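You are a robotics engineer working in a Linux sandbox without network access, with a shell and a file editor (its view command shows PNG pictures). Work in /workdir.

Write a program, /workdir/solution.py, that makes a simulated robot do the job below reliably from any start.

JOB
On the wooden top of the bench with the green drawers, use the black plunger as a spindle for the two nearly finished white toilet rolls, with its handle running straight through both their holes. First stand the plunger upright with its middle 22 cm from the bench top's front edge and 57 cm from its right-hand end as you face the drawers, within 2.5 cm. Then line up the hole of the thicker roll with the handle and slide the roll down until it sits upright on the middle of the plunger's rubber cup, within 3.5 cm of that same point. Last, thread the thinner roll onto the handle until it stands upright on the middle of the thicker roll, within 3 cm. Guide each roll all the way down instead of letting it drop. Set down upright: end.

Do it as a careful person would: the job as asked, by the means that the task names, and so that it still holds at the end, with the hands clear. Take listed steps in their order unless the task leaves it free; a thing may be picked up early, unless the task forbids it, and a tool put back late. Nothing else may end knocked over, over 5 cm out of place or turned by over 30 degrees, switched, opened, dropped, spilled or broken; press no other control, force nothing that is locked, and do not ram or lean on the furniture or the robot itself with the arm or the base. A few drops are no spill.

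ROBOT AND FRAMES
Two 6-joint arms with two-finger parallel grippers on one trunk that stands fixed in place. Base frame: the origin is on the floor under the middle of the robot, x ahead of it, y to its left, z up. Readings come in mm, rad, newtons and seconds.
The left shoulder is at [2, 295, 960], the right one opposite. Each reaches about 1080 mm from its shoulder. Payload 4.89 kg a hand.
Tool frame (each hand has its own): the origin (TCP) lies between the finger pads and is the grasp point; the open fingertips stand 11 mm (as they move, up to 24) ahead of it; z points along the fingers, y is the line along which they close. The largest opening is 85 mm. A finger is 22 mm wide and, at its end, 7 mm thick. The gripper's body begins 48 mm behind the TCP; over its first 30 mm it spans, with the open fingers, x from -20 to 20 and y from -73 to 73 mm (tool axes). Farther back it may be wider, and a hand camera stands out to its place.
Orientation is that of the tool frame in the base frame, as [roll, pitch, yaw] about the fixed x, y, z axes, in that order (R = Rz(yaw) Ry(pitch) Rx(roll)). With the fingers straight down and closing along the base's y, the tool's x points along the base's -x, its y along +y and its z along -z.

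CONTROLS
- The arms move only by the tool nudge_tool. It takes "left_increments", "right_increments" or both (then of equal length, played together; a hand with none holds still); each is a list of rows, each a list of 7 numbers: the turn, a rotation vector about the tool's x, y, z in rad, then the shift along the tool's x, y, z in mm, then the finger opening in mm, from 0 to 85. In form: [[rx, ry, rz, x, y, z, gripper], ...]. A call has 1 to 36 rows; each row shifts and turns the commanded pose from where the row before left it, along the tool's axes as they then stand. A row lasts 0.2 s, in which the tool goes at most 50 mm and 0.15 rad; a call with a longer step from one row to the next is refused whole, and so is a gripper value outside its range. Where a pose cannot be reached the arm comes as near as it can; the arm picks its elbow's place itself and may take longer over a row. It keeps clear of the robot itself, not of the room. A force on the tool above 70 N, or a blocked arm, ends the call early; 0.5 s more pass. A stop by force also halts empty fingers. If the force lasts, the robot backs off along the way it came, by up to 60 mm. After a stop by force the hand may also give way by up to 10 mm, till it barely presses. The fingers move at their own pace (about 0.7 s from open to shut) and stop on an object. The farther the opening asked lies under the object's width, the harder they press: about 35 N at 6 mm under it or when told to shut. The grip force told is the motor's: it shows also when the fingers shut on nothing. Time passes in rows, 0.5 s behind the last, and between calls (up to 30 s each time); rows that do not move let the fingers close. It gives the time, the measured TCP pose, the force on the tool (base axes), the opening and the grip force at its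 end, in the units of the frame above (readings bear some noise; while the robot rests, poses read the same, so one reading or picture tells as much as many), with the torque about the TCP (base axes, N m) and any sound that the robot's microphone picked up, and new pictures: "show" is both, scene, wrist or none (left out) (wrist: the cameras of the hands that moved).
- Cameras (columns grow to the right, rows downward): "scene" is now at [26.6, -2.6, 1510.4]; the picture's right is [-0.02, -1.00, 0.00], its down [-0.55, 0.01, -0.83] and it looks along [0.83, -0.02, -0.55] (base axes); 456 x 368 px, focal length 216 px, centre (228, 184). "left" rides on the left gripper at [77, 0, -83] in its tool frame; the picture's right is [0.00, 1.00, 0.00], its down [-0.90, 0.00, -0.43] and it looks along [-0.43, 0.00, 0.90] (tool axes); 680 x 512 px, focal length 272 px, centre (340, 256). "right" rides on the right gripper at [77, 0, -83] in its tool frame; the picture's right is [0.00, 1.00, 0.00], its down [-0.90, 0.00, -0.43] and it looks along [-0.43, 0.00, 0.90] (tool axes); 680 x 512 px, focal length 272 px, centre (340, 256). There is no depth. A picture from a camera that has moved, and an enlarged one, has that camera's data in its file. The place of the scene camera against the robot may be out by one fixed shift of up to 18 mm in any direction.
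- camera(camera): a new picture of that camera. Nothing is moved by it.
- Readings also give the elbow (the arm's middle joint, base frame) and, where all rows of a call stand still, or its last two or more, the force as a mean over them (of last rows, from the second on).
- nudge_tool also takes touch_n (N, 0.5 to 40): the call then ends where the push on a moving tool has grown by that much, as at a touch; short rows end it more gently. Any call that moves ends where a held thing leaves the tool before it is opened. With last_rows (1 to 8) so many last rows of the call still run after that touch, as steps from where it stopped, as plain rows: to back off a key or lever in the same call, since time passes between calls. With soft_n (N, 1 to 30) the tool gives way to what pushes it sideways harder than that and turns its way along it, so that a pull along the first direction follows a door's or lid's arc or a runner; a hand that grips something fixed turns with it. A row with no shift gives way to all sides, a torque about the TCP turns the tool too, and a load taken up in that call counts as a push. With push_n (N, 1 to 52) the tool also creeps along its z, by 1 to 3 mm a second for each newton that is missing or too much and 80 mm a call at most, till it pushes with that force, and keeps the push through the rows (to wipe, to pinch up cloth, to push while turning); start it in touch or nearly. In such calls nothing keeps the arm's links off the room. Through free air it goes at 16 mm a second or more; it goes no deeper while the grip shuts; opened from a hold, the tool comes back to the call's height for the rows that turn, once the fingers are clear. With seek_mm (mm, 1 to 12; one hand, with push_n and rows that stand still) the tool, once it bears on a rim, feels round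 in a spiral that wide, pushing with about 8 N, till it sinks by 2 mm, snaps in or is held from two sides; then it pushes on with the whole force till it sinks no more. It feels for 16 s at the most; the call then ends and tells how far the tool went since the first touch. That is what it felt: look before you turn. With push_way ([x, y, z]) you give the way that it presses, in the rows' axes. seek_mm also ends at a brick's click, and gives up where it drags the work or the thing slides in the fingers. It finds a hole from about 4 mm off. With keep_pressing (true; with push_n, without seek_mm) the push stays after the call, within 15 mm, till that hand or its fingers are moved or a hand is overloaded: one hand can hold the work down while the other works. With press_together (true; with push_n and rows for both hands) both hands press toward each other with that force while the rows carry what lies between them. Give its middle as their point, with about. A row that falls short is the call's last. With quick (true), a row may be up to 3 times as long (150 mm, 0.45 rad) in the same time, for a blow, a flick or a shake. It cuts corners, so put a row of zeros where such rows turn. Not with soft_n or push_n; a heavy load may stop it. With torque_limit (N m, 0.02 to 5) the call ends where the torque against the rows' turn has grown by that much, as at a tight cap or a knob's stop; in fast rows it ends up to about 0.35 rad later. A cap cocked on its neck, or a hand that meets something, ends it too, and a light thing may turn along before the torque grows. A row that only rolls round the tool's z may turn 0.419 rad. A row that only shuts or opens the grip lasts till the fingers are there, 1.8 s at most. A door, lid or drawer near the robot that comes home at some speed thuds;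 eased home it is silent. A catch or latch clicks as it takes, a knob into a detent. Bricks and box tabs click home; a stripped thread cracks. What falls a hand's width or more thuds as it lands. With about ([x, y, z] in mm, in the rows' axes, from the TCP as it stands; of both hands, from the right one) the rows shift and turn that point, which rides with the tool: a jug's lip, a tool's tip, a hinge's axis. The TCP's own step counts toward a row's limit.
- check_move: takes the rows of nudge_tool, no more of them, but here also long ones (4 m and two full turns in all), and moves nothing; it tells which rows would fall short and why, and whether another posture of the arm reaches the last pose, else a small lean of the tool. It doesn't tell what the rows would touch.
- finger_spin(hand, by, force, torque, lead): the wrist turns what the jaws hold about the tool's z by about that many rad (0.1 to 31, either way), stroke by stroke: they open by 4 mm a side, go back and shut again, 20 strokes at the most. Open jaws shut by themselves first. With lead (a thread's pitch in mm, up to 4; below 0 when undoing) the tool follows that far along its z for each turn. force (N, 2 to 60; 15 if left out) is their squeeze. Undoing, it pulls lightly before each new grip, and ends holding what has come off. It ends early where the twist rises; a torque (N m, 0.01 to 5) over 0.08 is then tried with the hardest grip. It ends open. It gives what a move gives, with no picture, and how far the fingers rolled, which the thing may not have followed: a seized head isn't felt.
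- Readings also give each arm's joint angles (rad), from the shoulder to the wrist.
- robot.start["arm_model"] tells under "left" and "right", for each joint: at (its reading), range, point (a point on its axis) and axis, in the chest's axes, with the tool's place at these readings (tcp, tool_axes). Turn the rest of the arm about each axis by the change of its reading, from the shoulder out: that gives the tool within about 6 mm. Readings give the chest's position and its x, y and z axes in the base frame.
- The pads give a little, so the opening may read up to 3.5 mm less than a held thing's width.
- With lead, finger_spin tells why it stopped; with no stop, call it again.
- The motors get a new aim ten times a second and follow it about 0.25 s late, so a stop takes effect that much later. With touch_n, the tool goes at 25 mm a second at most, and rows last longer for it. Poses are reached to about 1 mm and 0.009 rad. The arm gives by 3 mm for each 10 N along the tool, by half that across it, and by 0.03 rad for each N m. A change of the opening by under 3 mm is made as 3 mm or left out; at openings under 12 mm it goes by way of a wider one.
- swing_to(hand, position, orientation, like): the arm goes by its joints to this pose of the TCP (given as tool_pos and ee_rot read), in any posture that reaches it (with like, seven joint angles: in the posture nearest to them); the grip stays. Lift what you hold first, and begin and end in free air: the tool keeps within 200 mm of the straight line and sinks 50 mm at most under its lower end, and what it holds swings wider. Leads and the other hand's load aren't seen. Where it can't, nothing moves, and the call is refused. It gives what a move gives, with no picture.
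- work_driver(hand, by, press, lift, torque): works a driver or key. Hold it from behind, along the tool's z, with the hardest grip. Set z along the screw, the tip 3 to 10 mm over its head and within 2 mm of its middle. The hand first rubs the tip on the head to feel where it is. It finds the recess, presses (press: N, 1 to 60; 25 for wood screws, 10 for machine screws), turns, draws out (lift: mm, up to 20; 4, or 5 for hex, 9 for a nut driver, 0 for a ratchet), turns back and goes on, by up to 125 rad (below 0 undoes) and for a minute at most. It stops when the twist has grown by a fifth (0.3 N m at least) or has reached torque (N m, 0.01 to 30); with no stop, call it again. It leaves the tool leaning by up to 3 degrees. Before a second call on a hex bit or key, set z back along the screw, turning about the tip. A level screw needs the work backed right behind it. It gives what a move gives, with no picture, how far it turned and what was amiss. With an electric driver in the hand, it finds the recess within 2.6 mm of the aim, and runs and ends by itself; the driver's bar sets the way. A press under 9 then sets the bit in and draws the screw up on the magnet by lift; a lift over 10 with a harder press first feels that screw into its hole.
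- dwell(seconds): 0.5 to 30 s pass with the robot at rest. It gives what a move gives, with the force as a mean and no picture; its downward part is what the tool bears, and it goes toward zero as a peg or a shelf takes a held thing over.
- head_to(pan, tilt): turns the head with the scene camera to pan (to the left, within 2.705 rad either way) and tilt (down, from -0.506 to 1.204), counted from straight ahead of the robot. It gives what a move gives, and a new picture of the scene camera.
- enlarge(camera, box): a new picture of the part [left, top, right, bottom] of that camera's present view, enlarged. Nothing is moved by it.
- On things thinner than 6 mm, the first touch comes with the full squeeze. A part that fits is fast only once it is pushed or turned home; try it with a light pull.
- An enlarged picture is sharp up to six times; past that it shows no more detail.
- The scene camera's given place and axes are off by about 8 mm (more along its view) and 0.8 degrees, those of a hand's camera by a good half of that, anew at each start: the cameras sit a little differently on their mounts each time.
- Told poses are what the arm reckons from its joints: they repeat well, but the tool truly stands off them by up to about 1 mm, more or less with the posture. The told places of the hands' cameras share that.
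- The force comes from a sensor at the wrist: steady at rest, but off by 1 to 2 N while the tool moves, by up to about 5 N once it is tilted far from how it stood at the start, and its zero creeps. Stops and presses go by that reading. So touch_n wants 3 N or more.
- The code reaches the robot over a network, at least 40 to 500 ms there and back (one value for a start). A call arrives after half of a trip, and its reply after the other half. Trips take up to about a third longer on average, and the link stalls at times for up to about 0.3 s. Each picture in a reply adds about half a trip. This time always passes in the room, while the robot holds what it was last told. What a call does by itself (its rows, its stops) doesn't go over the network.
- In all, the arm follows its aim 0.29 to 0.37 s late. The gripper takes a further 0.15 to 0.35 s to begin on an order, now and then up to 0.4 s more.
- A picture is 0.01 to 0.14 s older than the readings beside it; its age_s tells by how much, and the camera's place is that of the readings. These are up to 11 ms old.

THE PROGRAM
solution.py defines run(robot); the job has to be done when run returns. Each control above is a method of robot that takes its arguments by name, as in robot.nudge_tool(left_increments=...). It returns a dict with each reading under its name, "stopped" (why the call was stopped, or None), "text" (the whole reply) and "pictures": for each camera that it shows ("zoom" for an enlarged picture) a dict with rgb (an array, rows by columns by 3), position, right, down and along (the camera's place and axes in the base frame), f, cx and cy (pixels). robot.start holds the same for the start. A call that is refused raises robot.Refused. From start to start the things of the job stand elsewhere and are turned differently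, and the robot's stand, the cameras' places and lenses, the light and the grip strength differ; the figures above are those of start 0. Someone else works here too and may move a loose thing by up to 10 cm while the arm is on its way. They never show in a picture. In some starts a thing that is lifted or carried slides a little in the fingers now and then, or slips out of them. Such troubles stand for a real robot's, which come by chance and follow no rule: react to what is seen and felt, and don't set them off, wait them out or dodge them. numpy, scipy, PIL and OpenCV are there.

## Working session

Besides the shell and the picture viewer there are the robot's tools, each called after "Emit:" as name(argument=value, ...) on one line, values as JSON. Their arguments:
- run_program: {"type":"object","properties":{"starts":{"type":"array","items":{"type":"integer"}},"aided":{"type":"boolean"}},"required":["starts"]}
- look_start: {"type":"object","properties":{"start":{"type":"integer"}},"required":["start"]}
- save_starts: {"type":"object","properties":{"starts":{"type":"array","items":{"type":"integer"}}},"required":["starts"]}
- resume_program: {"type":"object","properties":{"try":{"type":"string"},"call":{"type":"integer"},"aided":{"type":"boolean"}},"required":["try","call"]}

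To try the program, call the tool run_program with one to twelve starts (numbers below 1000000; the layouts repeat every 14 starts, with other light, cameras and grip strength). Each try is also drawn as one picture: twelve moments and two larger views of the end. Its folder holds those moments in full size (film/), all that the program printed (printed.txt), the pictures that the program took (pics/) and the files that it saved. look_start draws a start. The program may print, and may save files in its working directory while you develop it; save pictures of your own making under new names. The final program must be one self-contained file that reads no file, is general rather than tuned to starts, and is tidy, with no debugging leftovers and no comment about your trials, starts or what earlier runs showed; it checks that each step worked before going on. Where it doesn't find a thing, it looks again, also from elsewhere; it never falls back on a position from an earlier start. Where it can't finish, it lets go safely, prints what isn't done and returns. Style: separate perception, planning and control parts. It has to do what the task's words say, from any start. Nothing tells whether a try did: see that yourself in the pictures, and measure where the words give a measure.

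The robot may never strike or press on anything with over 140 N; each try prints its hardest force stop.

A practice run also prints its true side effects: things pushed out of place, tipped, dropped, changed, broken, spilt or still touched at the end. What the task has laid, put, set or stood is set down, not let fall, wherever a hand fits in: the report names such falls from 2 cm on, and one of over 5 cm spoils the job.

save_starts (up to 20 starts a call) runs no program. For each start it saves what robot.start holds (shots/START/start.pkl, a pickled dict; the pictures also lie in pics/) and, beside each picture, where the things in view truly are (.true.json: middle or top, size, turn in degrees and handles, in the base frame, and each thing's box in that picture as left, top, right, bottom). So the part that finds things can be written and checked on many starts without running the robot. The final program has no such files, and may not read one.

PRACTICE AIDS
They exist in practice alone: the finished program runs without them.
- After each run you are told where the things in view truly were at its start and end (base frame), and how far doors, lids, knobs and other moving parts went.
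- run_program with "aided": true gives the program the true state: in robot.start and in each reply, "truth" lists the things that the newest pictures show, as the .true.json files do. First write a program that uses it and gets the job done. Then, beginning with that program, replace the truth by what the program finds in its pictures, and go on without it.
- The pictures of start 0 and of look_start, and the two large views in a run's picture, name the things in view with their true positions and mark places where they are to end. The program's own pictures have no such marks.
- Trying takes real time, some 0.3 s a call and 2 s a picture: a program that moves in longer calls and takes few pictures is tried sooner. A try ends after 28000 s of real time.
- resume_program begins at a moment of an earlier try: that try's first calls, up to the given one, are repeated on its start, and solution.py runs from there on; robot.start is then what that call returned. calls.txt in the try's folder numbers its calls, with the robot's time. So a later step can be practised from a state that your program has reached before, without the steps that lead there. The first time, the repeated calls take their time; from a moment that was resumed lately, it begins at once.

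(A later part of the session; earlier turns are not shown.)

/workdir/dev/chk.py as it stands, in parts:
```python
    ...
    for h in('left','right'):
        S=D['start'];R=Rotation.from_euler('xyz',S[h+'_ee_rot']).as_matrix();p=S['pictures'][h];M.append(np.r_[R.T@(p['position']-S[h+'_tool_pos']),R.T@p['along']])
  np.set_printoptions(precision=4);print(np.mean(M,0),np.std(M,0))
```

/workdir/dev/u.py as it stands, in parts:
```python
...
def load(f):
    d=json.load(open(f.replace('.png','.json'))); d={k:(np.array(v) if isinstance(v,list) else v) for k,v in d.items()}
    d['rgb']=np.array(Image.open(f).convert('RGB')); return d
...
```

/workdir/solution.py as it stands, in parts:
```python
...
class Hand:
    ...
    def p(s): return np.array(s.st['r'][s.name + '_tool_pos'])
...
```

```bash
cd /workdir/dev
cat > p1_geometry.py <<'E'
"""Stand the plunger on its spot and thread the thick roll, then the thin one, onto its handle.

The file has five parts: geometry, perception, planning, control and the job itself.
Lengths are in mm and angles in rad unless degrees are named; places are in the base frame.
"""
import itertools
import math
from dataclasses import dataclass

import cv2
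import numpy as np
from scipy import ndimage
from scipy.optimize import least_squares
from scipy.spatial.transform import Rotation

# ======================================================================================
# Geometry: the job's measures, the things and the hand
# ======================================================================================

UP = np.array([0.0, 0.0, 1.0])

GOAL_FROM_FRONT = 220.0
GOAL_FROM_END = 570.0
BENCH_HEIGHT = 860.0


def unit(vector):
    return vector / np.linalg.norm(vector, axis=-1, keepdims=True)


def turn(rotation_vector):
    return Rotation.from_rotvec(rotation_vector).as_matrix()


def turn_between(axes, other_axes):
    """The rotation vector, in the first axes, that leads to the other axes."""
    return Rotation.from_matrix(axes.T @ other_axes).as_rotvec()


def bearing(degrees):
    return np.array([math.cos(math.radians(degrees)), math.sin(math.radians(degrees)), 0.0])


def level_distance(point, other):
    return math.hypot(point[0] - other[0], point[1] - other[1])


def tool_axes(forward, dip, up=UP):
    """Tool axes with the fingers `dip` degrees under `forward`, and the camera under them."""
    along = forward * math.cos(math.radians(dip)) - up * math.sin(math.radians(dip))
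    across = np.cross(up, forward)
    return np.column_stack([np.cross(across, along), across, along])


@dataclass(frozen=True, eq=False)
class Pose:
    """A place and axes of a tool."""
    position: np.ndarray
    axes: np.ndarray

    def shifted(self, shift):
        return Pose(self.position + shift, self.axes)

    def backed(self, distance):
        return self.shifted(-distance * self.axes[:, 2])

    def towards(self, other, share):
        return Pose(self.position + share * (other.position - self.position),
                    self.axes @ turn(share * turn_between(self.axes, other.axes)))

    def steps_to(self, other, length, angle):
        return max(1, math.ceil(np.linalg.norm(other.position - self.position) / length),
                   math.ceil(np.linalg.norm(turn_between(self.axes, other.axes)) / angle))


@dataclass(frozen=True)
class Shape:
    """A round thing: its outline as (radius, height) from foot to top, and how to grip it."""
    name: str
    profile: tuple
    bore: float
    grip_opening: float

    @property
    def height(self):
        return self.profile[-1][1]

    @property
    def radius(self):
        return self.profile[0][0]

    def radius_at(self, height):
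        radii, heights = zip(*self.profile)
        return np.interp(height, heights, radii)


CUP_HEIGHT = 116.0
PLUNGER = Shape("plunger",
                ((67.5, 0), (67.5, 13), (62, 30), (53.5, 50), (42, 70), (34, 80), (23, 90),
                 (21, CUP_HEIGHT), (10.8, CUP_HEIGHT + 0.1), (10.8, 418), (7, 427), (0.5, 430)),
                bore=0.0, grip_opening=8.0)
THICK_ROLL = Shape("thicker roll", ((30, 0), (30, 98)), bore=20.5, grip_opening=46.0)
THIN_ROLL = Shape("thinner roll", ((21.5, 0), (21.5, 100)), bore=20.0, grip_opening=32.0)
SEAT_HEIGHT = {THICK_ROLL: CUP_HEIGHT, THIN_ROLL: CUP_HEIGHT + THICK_ROLL.height}


@dataclass(frozen=True, eq=False)
class Thing:
    """A shape at a place: the middle of its foot and the direction of its axis."""
    shape: Shape
    foot: np.ndarray
    axis: np.ndarray

    def at(self, height):
        return self.foot + height * self.axis

    @property
    def middle(self):
        return self.at(self.shape.height / 2)

    @property
    def lean(self):
        """Degrees from upright."""
        return math.degrees(math.acos(min(1.0, abs(self.axis[2]))))

    def relative_to(self, pose):
        return Thing(self.shape, (self.foot - pose.position) @ pose.axes, self.axis @ pose.axes)

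    def carried_by(self, pose):
        return Thing(self.shape, pose.position + pose.axes @ self.foot, pose.axes @ self.axis)

    def balls(self):
        """Rows of (x, y, z, radius) that together fill the thing."""
        heights = np.linspace(8, self.shape.height - 8, int(self.shape.height / 14) + 1)
        balls = []
        for height, radius in zip(heights, self.shape.radius_at(heights)):
            ball = min(radius, 14.0)
            count = 1 if ball == radius else int(radius / 3.5)
            angles = np.linspace(0, 2 * math.pi, count, endpoint=False)
            ring = np.outer(np.cos(angles), self._across) + np.outer(
                np.sin(angles), np.cross(self.axis, self._across))
            centres = self.at(np.clip(height, ball, self.shape.height - ball))
            balls.append(np.c_[centres + (radius - ball) * ring, np.full(count, ball)])
        return np.vstack(balls)

    def distance(self, points):
        """How far the points lie outside the thing."""
        offsets = points - self.foot
        along = offsets @ self.axis
        out = np.linalg.norm(offsets - along[..., None] * self.axis, axis=-1)
        heights = np.linspace(0, self.shape.height, int(self.shape.height / 6))
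        beside = out[..., None] - self.shape.radius_at(heights)
        return np.hypot(np.maximum(beside, 0), along[..., None] - heights).min(axis=-1)

    @property
    def _across(self):
        return unit(np.cross(self.axis, np.eye(3)[np.argmin(np.abs(self.axis))]))


@dataclass(frozen=True, eq=False)
class Bench:
    """The bench top: its front right corner, and the turn of its depth from the robot's x."""
    corner: np.ndarray
    yaw: float

    @property
    def axes(self):
        return turn(self.yaw * UP)

    def point(self, from_front, from_end, height=0.0):
        local = np.stack(np.broadcast_arrays(from_front, from_end, height), axis=-1)
        return self.corner + local @ self.axes.T

    def local(self, points):
        return (points - self.corner) @ self.axes

    @property
    def goal(self):
        return self.point(GOAL_FROM_FRONT, GOAL_FROM_END)


def hand_balls(opening):
    """Rows of (x, y, z, radius) in the tool frame that together fill the hand."""
    half = opening / 2
    ahead = 13 * (1 - (opening / 85) ** 2)
    side = [(x, half + 4.5, z + ahead, 7.5) for x in (-5, 5) for z in (4, -7, -18)]
    side += [(0, half + 13, -25 + ahead, 12), (0, half + 21, -39 + ahead, 14),
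             (0, 40 + half / 2, -57, 15), (0, 47, -76, 16), (0, half + 2, -38 + ahead, 16),
             (0, 12 + half / 3, -56, 18), (0, 22, -78, 24), (-39, 12, -100, 21)]
    middle = [(0, 0, -69, 23), (0, 0, -105, 40), (0, 0, -135, 41), (0, 0, -170, 43),
              (0, 0, -205, 45), (52, 0, -110, 14), (83, 0, -102, 24)]
    side = np.array(side, float)
    return np.vstack([side, side * (1, -1, 1, 1), middle])


def placed(balls, pose):
    return np.c_[pose.position + balls[:, :3] @ pose.axes.T, balls[:, 3]]
E
cat > p2_perception.py <<'E'


# ======================================================================================
# Perception: cameras, the bench, the things and the clutter
# ======================================================================================

CAMERA_PLACE = np.array([77.0, 0.0, -82.65])
CAMERA_AXES = np.column_stack([(0, 1, 0), (-0.9026, 0, -0.4305), (-0.4305, 0, 0.9026)])

# Straight edges of one half of the open gripper as its camera sees them (tool frame).
GRIPPER_EDGES = np.array([
    (10.07, 44.70, 8.88, 9.92, 50.10, 8.92),            # finger tip
    (-10.62, 42.55, -26.11, -10.62, 42.54, 3.89),       # far edge of the pad
    (-2.85, 42.54, 10.82, 7.80, 42.54, 10.64),          # front edge of the pad
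    (6.97, 63.35, -31.86, 7.05, 68.07, -33.61),         # finger's foot
    (12.24, 73.51, -41.81, 12.09, 73.18, -45.70),       # outer link
    (10.32, 9.35, -48.47, 10.24, 12.89, -48.44),        # palm
    (10.14, 1.44, -50.12, 10.09, 5.28, -49.06),         # palm's notch
    (10.98, 15.20, -50.66, 15.52, 14.57, -55.77),       # palm's side
]).reshape(-1, 2, 3)


def sample(image, pixels):
    """The image's values at (column, row) pairs of any shape."""
    flat = pixels.reshape(-1, 2).astype(np.float32)
    padded = np.resize(flat, (max(1, math.ceil(len(flat) / 1024)), 1024, 2))
    values = cv2.remap(image, padded, None, cv2.INTER_LINEAR, borderMode=cv2.BORDER_REPLICATE)
    return values.reshape((-1,) + image.shape[2:])[:len(flat)].reshape(
        pixels.shape[:-1] + image.shape[2:])


def ramp(value, none, full):
    return np.clip((value - none) / (full - none), 0, 1).astype(np.float32)


class View:
    """A picture with its camera's true place. `blockers` are balls that hide part of it."""

    def __init__(self, picture, mount_error=np.zeros(6), blockers=()):
        told = np.column_stack([picture[name] for name in ("right", "down", "along")])
        told = Rotation.from_matrix(told).as_matrix()
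        self.position = np.asarray(picture["position"], float) + told @ mount_error[:3]
        self.axes = told @ turn(mount_error[3:])
        self.focal = float(picture["f"])
        self.centre = np.array([picture["cx"], picture["cy"]]) - 0.5
        self.colour = np.log(np.asarray(picture["rgb"], np.float32) + 8)
        self.size = np.array(self.colour.shape[1::-1])
        smooth = cv2.GaussianBlur(self.colour, (0, 0), 1.0)
        self.brightness = smooth.mean(axis=2)
        self.yellowness = smooth[..., 0] - smooth[..., 2]
        self.greenness = smooth[..., 1] - (smooth[..., 0] + smooth[..., 2]) / 2
        self._sight = self._sight_range(blockers)
        self._edges = {}
        self._masks = {}

    def _sight_range(self, blockers):
        """For each pixel, how far the camera sees before a blocker comes."""
        columns, rows = np.meshgrid(*(np.arange(1.5, size, 4) for size in self.size))
        plane = (np.dstack([columns, rows]) - self.centre) / self.focal
        rays = unit(np.dstack([plane, np.ones_like(rows)])) @ self.axes.T
        sight = np.full(rows.shape, 1e5, np.float32)
        for *centre, radius in blockers:
            offset = centre - self.position
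            if np.linalg.norm(offset) > radius + 12:
                along = rays @ offset
                hit = (along > 0) & (offset @ offset - along ** 2 < radius ** 2)
                sight[hit] = np.minimum(sight, along - radius - 10)[hit]
        return cv2.resize(sight, tuple(self.size), interpolation=cv2.INTER_NEAREST)

    def project(self, points):
        """The points' pixels, and whether the camera can see them."""
        local = (points - self.position) @ self.axes
        pixels = self.centre + self.focal * local[..., :2] / np.maximum(local[..., 2:], 1.0)
        inside = (local[..., 2] > 20) & ((pixels > 2) & (pixels < self.size - 3)).all(axis=-1)
        return pixels, inside & (np.linalg.norm(local, axis=-1) < sample(self._sight, pixels))

    def edge_strength(self, pixels, normals, blur):
        """From 0 to 1: how clearly an edge with that normal (base frame) runs through a pixel."""
        if blur not in self._edges:
            smooth = cv2.GaussianBlur(self.colour, (0, 0), blur)
            dx, dy = (blur / 8 * cv2.Sobel(smooth, cv2.CV_32F, *order) for order in np.eye(2, dtype=int))
            self._edges[blur] = np.dstack([(a * b).mean(axis=2)
                                           for a, b in ((dx, dx), (dx, dy), (dy, dy))])
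        xx, xy, yy = np.moveaxis(sample(self._edges[blur], pixels), -1, 0)
        nx, ny = np.moveaxis(unit(normals @ self.axes[:, :2] + 1e-9), -1, 0)
        across = np.maximum(xx * nx * nx + 2 * xy * nx * ny + yy * ny * ny, 0)
        edge = np.maximum(np.sqrt(across) - np.sqrt(np.maximum(xx + yy - across, 0)), 0)
        return edge / (edge + 0.04)

    def mask(self, kind, bench):
        """How "wood", "white" or "black" each pixel is, judged against the bench's wood."""
        if not self._masks:
            pixels, seen = self.project(bench.point(*np.mgrid[5:300:6, 5:1200:6]))
            channels = (self.brightness, self.yellowness, self.greenness)
            values = [sample(channel, pixels[seen]) for channel in channels]
            if seen.sum() < 40:
                return None
            wooden = np.abs(values[1] - np.percentile(values[1], 75)) < 0.08
            bright, yellow, green = (channel - np.median(value[wooden])
                                     for channel, value in zip(channels, values))
            self._masks = {
                "white": ramp(yellow, -0.07, -0.17) * ramp(bright, -0.9, -0.6),
                "black": ramp(bright, -0.55, -0.9) * ramp(yellow, -0.04, -0.12),
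                "wood": ((yellow > -0.085) & (yellow < 0.16) & (np.abs(green) < 0.04)
                         & (bright > -0.95)).astype(np.float32)}
        return self._masks[kind]


def find_mount_error(picture):
    """How a hand's camera truly sits on its mount, from the outline of the open gripper."""
    grey = cv2.GaussianBlur(np.asarray(picture["rgb"], np.float32).mean(axis=2), (0, 0), 0.7)
    centre = np.array([picture["cx"], picture["cy"]]) - 0.5
    edges = np.vstack([GRIPPER_EDGES, GRIPPER_EDGES[:, ::-1] * (1, -1, 1)])
    shares = np.linspace(0, 1, 7)[:, None]
    points = (edges[:, :1] * (1 - shares) + edges[:, 1:] * shares).reshape(-1, 3)
    ahead = points + np.repeat(edges[:, 1] - edges[:, 0], len(shares), axis=0) / 100

    def project(shift, rotation, where=points):
        local = ((where - CAMERA_PLACE) @ CAMERA_AXES - shift) @ turn(rotation)
        return centre + picture["f"] * local[..., :2] / local[..., 2:]

    error = np.zeros(6)
    along = unit(project(error[:3], error[3:], ahead) - project(error[:3], error[3:]))
    outward = np.c_[along[:, 1], -along[:, 0]]
    shifts = np.mgrid[-11:11.1, -11:11.1, -15:15.1:1.5].reshape(3, -1).T
    pixels = project(shifts[:, None], error[3:])
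    contrast = sample(grey, pixels + 5 * outward) - sample(grey, pixels - 5 * outward)
    error[:3] = shifts[np.clip(contrast, -50, 50).mean(axis=1).argmax()]
    spread = np.array([4, 4, 4, 0.006, 0.006, 0.006])
    for reach in (7, 5, 3, 3):
        pixels = project(error[:3], error[3:])
        steps = np.arange(-reach - 0.5, reach + 0.6, 0.25)
        profile = sample(grey, pixels[:, None] + outward[:, None] * steps[:, None])
        rise = profile[:, 4:] - profile[:, :-4]
        near = np.abs(np.arange(rise.shape[1]) - rise.argmax(axis=1)[:, None]) < 7
        weight = np.maximum(rise - 0.5 * rise.max(axis=1, keepdims=True), 0) * near + 1e-9
        found = pixels + outward * (weight @ steps[2:-2] / weight.sum(axis=1))[:, None]
        clear = (rise.max(axis=1) > 8) & ((pixels > 3) & (pixels < 2 * centre - 3)).all(axis=1)

        def misses(guess):
            return ((project(guess[:3], guess[3:]) - found) * outward).sum(axis=1)[clear]

        error = least_squares(lambda guess: np.r_[misses(guess), 0.3 * guess / spread], error,
                              loss="cauchy", f_scale=reach / 6, x_scale=spread).x
    return error if (np.abs(misses(error)) < 0.6).sum() > len(points) / 2 else None


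def find_bench(views, near=None):
    """The bench top from the step in colour along its front edge and its right-hand end."""
    def contrast(corners, yaws, front, gap):
        inward = np.c_[np.cos(yaws), np.sin(yaws), 0 * yaws][:, None]
        leftward = np.cross(UP, inward)
        along, across = (leftward, inward) if front else (inward, leftward)
        points = corners[:, None] + along * np.linspace(10, 900 if front else 380, 60)[:, None]
        total, count = 0.0, 15.0
        for view in views:
            (inner, seen), (outer, too) = (view.project(points + side * gap * across)
                                           for side in (1, -1))
            step = sample(view.yellowness, inner) - sample(view.yellowness, outer)
            total = total + (np.clip(step, -0.25, 0.25) * (seen & too)).sum(axis=1)
            count = count + (seen & too).sum(axis=1)
        return total / count

    if near is None:
        bench = Bench(np.array([650.0, -500.0, BENCH_HEIGHT]), 0.0)
        stages = ((240, 0.3, 500, 16), (24, 0.03, 24, 8))
    else:
        bench = near
        stages = ((45, 0.05, 45, 7), (6, 0.008, 6, 2.5))
    for depth, swing, width, gap in stages:
        shifts, swings = np.mgrid[-depth:depth:31j, -swing:swing:21j].reshape(2, -1)
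        yaws = bench.yaw + swings
        corners = bench.point(shifts, 450) - 450 * np.c_[-np.sin(yaws), np.cos(yaws), 0 * yaws]
        front = contrast(corners, yaws, True, gap)
        bench = Bench(corners[front.argmax()], yaws[front.argmax()])
        corners = bench.point(0, np.linspace(-width, width, 101))
        end = contrast(corners, np.full(len(corners), bench.yaw), False, gap)
        bench = Bench(corners[end.argmax()], bench.yaw)
    return bench if min(front.max(), end.max()) > 0.035 else None


class Outline:
    """The edges of one shape in one view, for many places (feet and axes) at once."""

    def __init__(self, shape, view, feet, axes, spacing=7.0):
        self.feet, self.axes = feet[:, None], axes[:, None]
        self.eye = view.position
        offsets = self.eye - self.feet
        self.eye_height = (offsets * self.axes).sum(axis=-1)
        beside = offsets - self.eye_height[..., None] * self.axes
        self.eye_radius = np.linalg.norm(beside, axis=-1) + 1e-6
        self.facing = beside / self.eye_radius[..., None]
        self.sideways = np.cross(self.axes, self.facing)
        parts = [self._side(low, high, spacing)
                 for low, high in zip(shape.profile, shape.profile[1:]) if high[1] - low[1] > 5]
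        parts.append(self._rim(shape.radius, 0, -1, spacing))
        if shape.bore:
            parts.append(self._rim(shape.radius, shape.height, 1, spacing))
        self.outer_count = sum(part[0].shape[1] for part in parts)
        if shape.bore:
            parts += [self._rim(shape.bore, height, end, spacing, bore=True)
                      for height, end in ((0, -1), (shape.height, 1))]
        self.points, self.normals, self.valid = (np.concatenate(part, axis=1) for part in zip(*parts))

    def _outward(self, cosine, sine):
        return cosine[..., None] * self.facing + sine[..., None] * self.sideways

    def _side(self, low, high, spacing):
        count = max(1, round((high[1] - low[1]) / spacing))
        shares = np.tile((np.arange(count) + 0.5) / count, 2)
        radius, height = (a + shares * (b - a) for a, b in zip(low, high))
        slope = (low[0] - high[0]) / (high[1] - low[1])
        cosine = (radius - slope * (self.eye_height - height)) / self.eye_radius
        sine = np.repeat((-1, 1), count) * np.sqrt(np.maximum(1 - cosine ** 2, 0))
        outward = self._outward(np.clip(cosine, -1, 1), sine)
        points = self.feet + height[:, None] * self.axes + radius[:, None] * outward
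        return points, unit(outward + slope * self.axes), np.abs(cosine) < 1

    def _rim(self, radius, height, end, spacing, bore=False):
        angles = np.linspace(0, 2 * math.pi, int(2 * math.pi * radius / spacing), endpoint=False)
        outward = self._outward(np.cos(angles), np.sin(angles))
        points = self.feet + height * self.axes + radius * outward
        normals = unit(np.cross(np.cross(self.axes, outward), points - self.eye) + 1e-9)
        normals *= np.sign((normals * (outward + end * self.axes)).sum(axis=-1, keepdims=True))
        end_on = end * (self.eye_height - height) / self.eye_radius
        side_seen = self.eye_radius * np.cos(angles) > radius
        valid = np.broadcast_to(end_on > 0.15, side_seen.shape) if bore else (end_on > 0) != side_seen
        return points, normals, valid


def edge_match(shape, views, feet, axes, step, span=None):
    """From 0 to 1 for each place: how well the shape's outline lies on edges in the views."""
    total, count = 0.0, 4.0
    for view in views:
        outline = Outline(shape, view, feet, axes)
        pixels, seen = view.project(outline.points)
        seen &= outline.valid
        if span is not None:
            heights = ((outline.points - outline.feet) * outline.axes).sum(axis=-1)
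            seen &= (heights > span[0]) & (heights < span[1])
        scale = view.focal / np.linalg.norm(feet.mean(axis=0) - view.position)
        blur = 0.8 * 2 ** int(np.clip(round(math.log2(0.6 * step * scale / 0.8)), 0, 3))
        total = total + (view.edge_strength(pixels, outline.normals, blur) * seen).sum(axis=1)
        count = count + seen.sum(axis=1)
    return total / np.maximum(count, np.median(count))


def colour_match(shape, views, bench, feet, axes):
    """For each place: how much more of the shape's colour lies inside its outline than outside."""
    total, count = np.zeros(len(feet)), 10.0
    for view in views:
        mask = view.mask("white" if shape.bore else "black", bench)
        if mask is None:
            continue
        outline = Outline(shape, view, feet, axes, spacing=14.0)
        points, normals, valid = (part[:, :outline.outer_count] for part in
                                  (outline.points, outline.normals, outline.valid))
        heights = ((points - outline.feet) * outline.axes).sum(axis=-1)
        (outer, seen), (inner, too), (deep, _) = (view.project(points + offset * normals)
                                                  for offset in (6, -5, -15))
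        seen &= too & valid & (heights < CUP_HEIGHT)
        inside = (sample(mask, inner) + sample(mask, deep)) / 2
        total += ((inside - 0.8 * sample(mask, outer)) * seen).sum(axis=1)
        count = count + seen.sum(axis=1)
    return total / count


def fit_thing(guess, views, shifts, tilts=(), pivot=None, span=None):
    """Move the guess until its outline lies best on the views' edges.

    `shifts` holds (direction, reach in mm) and `tilts` holds (hinge axis, reach in degrees);
    the hinges run through the point of the axis at the height `pivot`.
    Returns the thing and its edge match.
    """
    shape = guess.shape
    pivot = shape.height / 2 if pivot is None else pivot
    lever = max(pivot, shape.height - pivot)
    twists = np.array([np.r_[direction, 0, 0, 0] for direction, _ in shifts]
                      + [np.r_[0, 0, 0, hinge / lever] for hinge, _ in tilts])
    reaches = np.array([reach for _, reach in shifts]
                       + [math.radians(reach) * lever for _, reach in tilts])

    def places(amounts):
        twist = amounts @ twists
        axes = Rotation.from_rotvec(twist[:, 3:]).apply(guess.axis)
        return guess.at(pivot) + twist[:, :3] - pivot * axes, axes

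    def matches(amounts, step):
        return np.concatenate([edge_match(shape, views, *places(chunk), step, span) for chunk in
                               np.array_split(amounts, math.ceil(len(amounts) / 600))])

    coarse = 3.0
    grid = np.array(list(itertools.product(
        *(coarse * np.arange(-(reach // coarse), reach // coarse + 1) for reach in reaches))))
    best = grid[matches(grid, coarse).argmax()]
    around = np.array(list(itertools.product((0, -1, 1), repeat=len(reaches))))
    for step in (1.5, 0.7, 0.3):
        for _ in range(5):
            grid = np.clip(best + step * around, -reaches, reaches)
            scores = matches(grid, step)
            best = grid[scores.argmax()]
            if scores.argmax() == 0:
                break
    feet, axes = places(best[None])
    return Thing(shape, feet[0], axes[0]), scores.max()


def refit_resting(guess, views, reach=12.0):
    """Refine a thing that stands or lies on something level."""
    shifts = [(direction, reach) for direction in np.eye(3)[:2]]
    return fit_thing(guess, views, shifts, [(UP, 14)] if guess.lean > 45 else [])


def search_bench(shape, views, bench, lying=False):
    """Look for the shape all over the near part of the bench. Returns the thing or None."""
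    spots = bench.point(*np.mgrid[0:480:7, 0:1300:7]).reshape(-1, 3)
    middles = spots + UP * (shape.radius if lying else 35)
    coloured, count = np.zeros(len(spots)), 0.5
    for view in views:
        mask = view.mask("white" if shape.bore else "black", bench)
        if mask is not None:
            pixels, seen = view.project(middles)
            coloured, count = coloured + sample(mask, pixels) * seen, count + seen
    likely = coloured / count > 0.4
    if not likely.any():
        return None
    directions = [bearing(degrees) for degrees in range(0, 180, 15)] if lying else [UP]
    axes = np.repeat(directions, likely.sum(), axis=0)
    feet = (np.tile(middles[likely], (len(directions), 1)) - axes * shape.height / 2
            if lying else spots[likely])
    chunks = np.array_split(np.arange(len(feet)), math.ceil(len(feet) / 2000))
    scores = np.concatenate([colour_match(shape, views, bench, feet[chunk], axes[chunk])
                             for chunk in chunks])
    middles = feet + axes * shape.height / 2
    finds = []
    while len(finds) < 4 and scores.max() > 0.2:
        index = scores.argmax()
        scores[np.linalg.norm(middles - middles[index], axis=1) < 30] = 0
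        thing, edges = refit_resting(Thing(shape, feet[index], axes[index]), views)
        colour = colour_match(shape, views, bench, thing.foot[None], thing.axis[None])[0]
        finds.append((edges * colour, edges, colour, thing))
    DEBUG.append([(round(f[1], 2), round(f[2], 2), np.round(f[3].middle)) for f in finds])
    finds = [find for find in finds if find[1] > 0.3 and find[2] > 0.35]
    return max(finds, key=lambda find: find[0])[-1] if finds else None
E
cat > load.py <<'E'
import pickle,glob,sys,time
DEBUG=[]
for f in sorted(glob.glob('/workdir/dev/p[1-5]_*.py')): exec(compile(open(f).read(),f,'exec'))
np.set_printoptions(linewidth=220,suppress=True,precision=2)
SURV=sorted(glob.glob('/workdir/runs/00[89]*/survey.pkl'))
def true_bench(T): b=T['care bench']['top']; return np.array([b[0]-289,b[1]-1170,860.])
NAMES={PLUNGER:'plunger',THICK_ROLL:'toilet roll',THIN_ROLL:'roll end'}
def survey_views(f):
    D=pickle.load(open(f,'rb'));O=D['out'];T={t['name']:t for t in D['start']['truth']}
    E={'right':find_mount_error(O[6]['pic']),'left':find_mount_error(O[12]['pic'])}
    return D,T,E,[View(o['pic'],E[o['hand']],placed(hand_balls(85),Pose(o['p'],o['R']))) for o in O]
E
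cat > t1.py <<'E'
from load import *
for f in SURV:
    t=time.time();D,T,E,V=survey_views(f);S=D['start']
    SV=[View(S['pictures'][h],E[h],placed(hand_balls(85),Pose(np.array(S[h+'_tool_pos']),Rotation.from_euler('xyz',S[h+'_ee_rot']).as_matrix()))) for h in('left','right')]+[View(S['pictures']['scene'])]
    b0=find_bench(SV);b=find_bench([V[1],V[2]],b0)
    print(f.split('/')[3],'coarse',b0.corner-true_bench(T),round(b0.yaw,3),'fine',b.corner-true_bench(T),round(b.yaw,4),'goal',b.goal-true_bench(T)-[220,570,0])
    for sh in NAMES:
        th=search_bench(sh,[V[i] for i in(0,1,2,3,7,8)],b)
        print('   ',sh.name,None if th is None else th.middle-T[NAMES[sh]]['centre'],[(float(a),float(c)) for a,c,_ in DEBUG[-1]])
    print('   ',round(time.time()-t,1))
E
python3 t1.py
```

```text
008_start0 coarse [-16.64   5.2    0.  ] 0.003 fine [-2.98  1.17  0.  ] -0.0018 goal [-1.95  0.77  0.  ]
    plunger [-0.29  1.61  0.  ] [(0.66, 0.75), (0.38, 0.47), (0.27, 0.31), (0.28, 0.25)]
    thicker roll [-1.62  0.74  0.  ] [(0.71, 0.71), (0.16, 0.36), (0.29, 0.44), (0.19, 0.36)]
    thinner roll [-1.32  0.32  0.  ] [(0.64, 0.64), (0.13, 0.42), (0.42, 0.33), (0.21, 0.4)]
    2.1
009_start1 coarse [-13.45  -0.48   0.  ] 0.003 fine [-0.97  1.95  0.  ] -0.0004 goal [-0.75  1.86  0.  ]
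    plunger [-0.57 -0.1   0.  ] [(0.68, 0.69), (0.37, 0.42), (0.24, 0.24), (0.27, 0.3)]
    thicker roll [-0.53  0.54  0.  ] [(0.7, 0.74), (0.16, 0.31), (0.28, 0.34), (0.21, 0.39)]
    thinner roll [-0.96  0.02  0.  ] [(0.67, 0.63), (0.15, 0.48), (0.13, 0.38), (0.26, 0.41)]
    2.1
009_start10 coarse [-15.05  -0.48   0.  ] 0.003 fine [-2.45 -0.08  0.  ] -0.001 goal [-1.88 -0.3   0.  ]
    plunger [-1.09 -0.93  0.  ] [(0.68, 0.79), (0.4, 0.47), (0.26, 0.32), (0.3, 0.53)]
    thicker roll [-2.03 -0.43  0.  ] [(0.72, 0.73), (0.17, 0.53), (0.31, 0.46), (0.31, 0.4)]
    thinner roll [-1.73 -0.67  0.  ] [(0.7, 0.65), (0.15, 0.48), (0.15, 0.44), (0.22, 0.39)]
    2.1
009_start13 coarse [-17.75   0.48   0.  ] -0.003 fine [-2.61 -2.2   0.  ] -0.0036 goal [-0.56 -3.    0.  ]
    plunger [ 1.49 -0.81  0.  ] [(0.71, 0.71), (0.37, 0.4), (0.26, 0.37), (0.27, 0.32)]
    thicker roll [ 0.3  -2.44  0.  ] [(0.63, 0.76), (0.15, 0.49), (0.29, 0.33), (0.23, 0.4)]
    thinner roll [ 0.28 -1.26  0.  ] [(0.66, 0.63), (0.46, 0.1), (0.13, 0.46), (0.13, 0.44)]
    2.1
009_start18 coarse [ -9.08 -11.36   0.  ] 0.003 fine [ 0.1  -3.35  0.  ] -0.001 goal [ 0.67 -3.57  0.  ]
    plunger [ 1.05 -1.12  0.  ] [(0.69, 0.74), (0.39, 0.4), (0.2, 0.28), (0.28, 0.3)]
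    thicker roll [ 0.52 -1.76  0.  ] [(0.72, 0.72), (0.16, 0.47), (0.31, 0.42), (0.16, 0.4)]
    thinner roll [ 0.52 -2.15  0.  ] [(0.69, 0.66), (0.13, 0.34), (0.15, 0.46), (0.47, 0.2)]
    2.2
009_start5 coarse [-12.95  -1.44   0.  ] -0.003 fine [-1.27  0.33  0.  ] 0.0012 goal [-1.95  0.6   0.  ]
    plunger [-1.04  0.5   0.  ] [(0.68, 0.77), (0.4, 0.5), (0.28, 0.27), (0.26, 0.31)]
    thicker roll [-1.65  0.66  0.  ] [(0.62, 0.61), (0.16, 0.46), (0.3, 0.4), (0.16, 0.41)]
    thinner roll [-1.59 -0.05  0.  ] [(0.65, 0.63), (0.38, 0.29), (0.11, 0.38), (0.19, 0.41)]
    2.2
009_start7 coarse [-17.72  -0.4    0.  ] -0.003 fine [-1.96  0.51  0.  ] -0.0022 goal [-0.7   0.03  0.  ]
    plunger [0.72 0.17 0.  ] [(0.66, 0.71), (0.39, 0.43), (0.26, 0.43), (0.25, 0.3)]
    thicker roll [-0.66  0.61  0.  ] [(0.73, 0.7), (0.21, 0.46), (0.3, 0.43), (0.16, 0.4)]
    thinner roll [ 0.18 -0.2   0.  ] [(0.65, 0.63), (0.15, 0.46), (0.43, 0.26), (0.19, 0.39)]
    2.1
009_start8 coarse [-13.86   2.4    0.  ] 0.003 fine [-1.19 -1.03  0.  ] -0.0004 goal [-0.96 -1.12  0.  ]
    plunger [0.91 1.9  0.  ] [(0.7, 0.75), (0.38, 0.46), (0.29, 0.39), (0.28, 0.35)]
    thicker roll [ 0.22 -0.43  0.  ] [(0.67, 0.72), (0.16, 0.46), (0.31, 0.36), (0.15, 0.41)]
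    thinner roll [1.21 0.22 0.  ] [(0.65, 0.64), (0.42, 0.32), (0.14, 0.39), (0.14, 0.44)]
    1.9
```

```bash
cd /workdir; ls -la . dev; cat dev/p1_geometry.py
```

```text
.:
total 32
drwxr-xr-x  7 agent agent 4096 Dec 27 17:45 .
drwxr-xr-x 22 root  root  4096 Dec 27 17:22 ..
drwxr-xr-x  2 agent agent 4096 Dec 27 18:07 dev
drwxr-xr-x  2 agent agent 4096 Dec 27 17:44 pics
drwxr-xr-x 29 agent agent 4096 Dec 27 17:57 runs
drwxr-xr-x 16 agent agent 4096 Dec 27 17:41 shots
-rw-r--r--  1 agent agent 3276 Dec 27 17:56 solution.py
drwxr-xr-x  3 agent agent 4096 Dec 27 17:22 start0

dev:
total 108
drwxr-xr-x 2 agent agent  4096 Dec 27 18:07 .
drwxr-xr-x 7 agent agent  4096 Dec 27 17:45 ..
-rw-r--r-- 1 agent agent  3037 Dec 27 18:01 ba.pkl
-rw-r--r-- 1 agent agent  2657 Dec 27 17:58 ba.py
-rw-r--r-- 1 agent agent  2124 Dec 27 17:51 base0.py
-rw-r--r-- 1 agent agent  1853 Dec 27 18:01 chk.py
-rw-r--r-- 1 agent agent  1443 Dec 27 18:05 col.py
-rw-r--r-- 1 agent agent   691 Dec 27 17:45 e1.py
-rw-r--r-- 1 agent agent  2540 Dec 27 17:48 e2.py
-rw-r--r-- 1 agent agent   828 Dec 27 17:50 e3.py
-rw-r--r-- 1 agent agent  3049 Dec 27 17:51 e4.py
-rw-r--r-- 1 agent agent  1152 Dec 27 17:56 e5.py
-rw-r--r-- 1 agent agent  1344 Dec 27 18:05 gm.pkl
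-rw-r--r-- 1 agent agent  3620 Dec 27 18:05 gm.py
-rw-r--r-- 1 agent agent   706 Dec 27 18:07 load.py
-rw-r--r-- 1 agent agent   657 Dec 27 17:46 mont.py
-rw-r--r-- 1 agent agent  7064 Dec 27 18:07 p1_geometry.py
-rw-r--r-- 1 agent agent 18560 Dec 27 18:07 p2_perception.py
-rw-r--r-- 1 agent agent  1660 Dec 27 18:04 prof.py
-rw-r--r-- 1 agent agent   755 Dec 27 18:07 t1.py
-rw-r--r-- 1 agent agent   745 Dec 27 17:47 u.py
"""Stand the plunger on its spot and thread the thick roll, then the thin one, onto its handle.

The file has five parts: geometry, perception, planning, control and the job itself.
Lengths are in mm and angles in rad unless degrees are named; places are in the base frame.
"""
import itertools
import math
from dataclasses import dataclass

import cv2
import numpy as np
from scipy import ndimage
from scipy.optimize import least_squares
from scipy.spatial.transform import Rotation

# ======================================================================================
# Geometry: the job's measures, the things and the hand
# ======================================================================================

UP = np.array([0.0, 0.0, 1.0])

GOAL_FROM_FRONT = 220.0
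GOAL_FROM_END = 570.0
BENCH_HEIGHT = 860.0


def unit(vector):
    return vector / np.linalg.norm(vector, axis=-1, keepdims=True)


def turn(rotation_vector):
    return Rotation.from_rotvec(rotation_vector).as_matrix()


def turn_between(axes, other_axes):
    """The rotation vector, in the first axes, that leads to the other axes."""
    return Rotation.from_matrix(axes.T @ other_axes).as_rotvec()


def bearing(degrees):
    return np.array([math.cos(math.radians(degrees)), math.sin(math.radians(degrees)), 0.0])


def level_distance(point, other):
    return math.hypot(point[0] - other[0], point[1] - other[1])


def tool_axes(forward, dip, up=UP):
    """Tool axes with the fingers `dip` degrees under `forward`, and the camera under them."""
    along = forward * math.cos(math.radians(dip)) - up * math.sin(math.radians(dip))
    across = np.cross(up, forward)
    return np.column_stack([np.cross(across, along), across, along])


@dataclass(frozen=True, eq=False)
class Pose:
    """A place and axes of a tool."""
    position: np.ndarray
    axes: np.ndarray

    def shifted(self, shift):
        return Pose(self.position + shift, self.axes)

    def backed(self, distance):
        return self.shifted(-distance * self.axes[:, 2])

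    def towards(self, other, share):
        return Pose(self.position + share * (other.position - self.position),
                    self.axes @ turn(share * turn_between(self.axes, other.axes)))

    def steps_to(self, other, length, angle):
        return max(1, math.ceil(np.linalg.norm(other.position - self.position) / length),
                   math.ceil(np.linalg.norm(turn_between(self.axes, other.axes)) / angle))


@dataclass(frozen=True)
class Shape:
    """A round thing: its outline as (radius, height) from foot to top, and how to grip it."""
    name: str
    profile: tuple
    bore: float
    grip_opening: float

    @property
    def height(self):
        return self.profile[-1][1]

    @property
    def radius(self):
        return self.profile[0][0]

    def radius_at(self, height):
        radii, heights = zip(*self.profile)
        return np.interp(height, heights, radii)


CUP_HEIGHT = 116.0
PLUNGER = Shape("plunger",
                ((67.5, 0), (67.5, 13), (62, 30), (53.5, 50), (42, 70), (34, 80), (23, 90),
                 (21, CUP_HEIGHT), (10.8, CUP_HEIGHT + 0.1), (10.8, 418), (7, 427), (0.5, 430)),
                bore=0.0, grip_opening=8.0)
THICK_ROLL = Shape("thicker roll", ((30, 0), (30, 98)), bore=20.5, grip_opening=46.0)
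THIN_ROLL = Shape("thinner roll", ((21.5, 0), (21.5, 100)), bore=20.0, grip_opening=32.0)
SEAT_HEIGHT = {THICK_ROLL: CUP_HEIGHT, THIN_ROLL: CUP_HEIGHT + THICK_ROLL.height}


@dataclass(frozen=True, eq=False)
class Thing:
    """A shape at a place: the middle of its foot and the direction of its axis."""
    shape: Shape
    foot: np.ndarray
    axis: np.ndarray

    def at(self, height):
        return self.foot + height * self.axis

    @property
    def middle(self):
        return self.at(self.shape.height / 2)

    @property
    def lean(self):
        """Degrees from upright."""
        return math.degrees(math.acos(min(1.0, abs(self.axis[2]))))

    def relative_to(self, pose):
        return Thing(self.shape, (self.foot - pose.position) @ pose.axes, self.axis @ pose.axes)

    def carried_by(self, pose):
        return Thing(self.shape, pose.position + pose.axes @ self.foot, pose.axes @ self.axis)

    def balls(self):
        """Rows of (x, y, z, radius) that together fill the thing."""
        heights = np.linspace(8, self.shape.height - 8, int(self.shape.height / 14) + 1)
        balls = []
        for height, radius in zip(heights, self.shape.radius_at(heights)):
            ball = min(radius, 14.0)
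            count = 1 if ball == radius else int(radius / 3.5)
            angles = np.linspace(0, 2 * math.pi, count, endpoint=False)
            ring = np.outer(np.cos(angles), self._across) + np.outer(
                np.sin(angles), np.cross(self.axis, self._across))
            centres = self.at(np.clip(height, ball, self.shape.height - ball))
            balls.append(np.c_[centres + (radius - ball) * ring, np.full(count, ball)])
        return np.vstack(balls)

    def distance(self, points):
        """How far the points lie outside the thing."""
        offsets = points - self.foot
        along = offsets @ self.axis
        out = np.linalg.norm(offsets - along[..., None] * self.axis, axis=-1)
        heights = np.linspace(0, self.shape.height, int(self.shape.height / 6))
        beside = out[..., None] - self.shape.radius_at(heights)
        return np.hypot(np.maximum(beside, 0), along[..., None] - heights).min(axis=-1)

    @property
    def _across(self):
        return unit(np.cross(self.axis, np.eye(3)[np.argmin(np.abs(self.axis))]))


@dataclass(frozen=True, eq=False)
class Bench:
    """The bench top: its front right corner, and the turn of its depth from the robot's x."""
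    corner: np.ndarray
    yaw: float

    @property
    def axes(self):
        return turn(self.yaw * UP)

    def point(self, from_front, from_end, height=0.0):
        local = np.stack(np.broadcast_arrays(from_front, from_end, height), axis=-1)
        return self.corner + local @ self.axes.T

    def local(self, points):
        return (points - self.corner) @ self.axes

    @property
    def goal(self):
        return self.point(GOAL_FROM_FRONT, GOAL_FROM_END)


def hand_balls(opening):
    """Rows of (x, y, z, radius) in the tool frame that together fill the hand."""
    half = opening / 2
    ahead = 13 * (1 - (opening / 85) ** 2)
    side = [(x, half + 4.5, z + ahead, 7.5) for x in (-5, 5) for z in (4, -7, -18)]
    side += [(0, half + 13, -25 + ahead, 12), (0, half + 21, -39 + ahead, 14),
             (0, 40 + half / 2, -57, 15), (0, 47, -76, 16), (0, half + 2, -38 + ahead, 16),
             (0, 12 + half / 3, -56, 18), (0, 22, -78, 24), (-39, 12, -100, 21)]
    middle = [(0, 0, -69, 23), (0, 0, -105, 40), (0, 0, -135, 41), (0, 0, -170, 43),
              (0, 0, -205, 45), (52, 0, -110, 14), (83, 0, -102, 24)]
    side = np.array(side, float)
    return np.vstack([side, side * (1, -1, 1, 1), middle])


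def placed(balls, pose):
    return np.c_[pose.position + balls[:, :3] @ pose.axes.T, balls[:, 3]]
```

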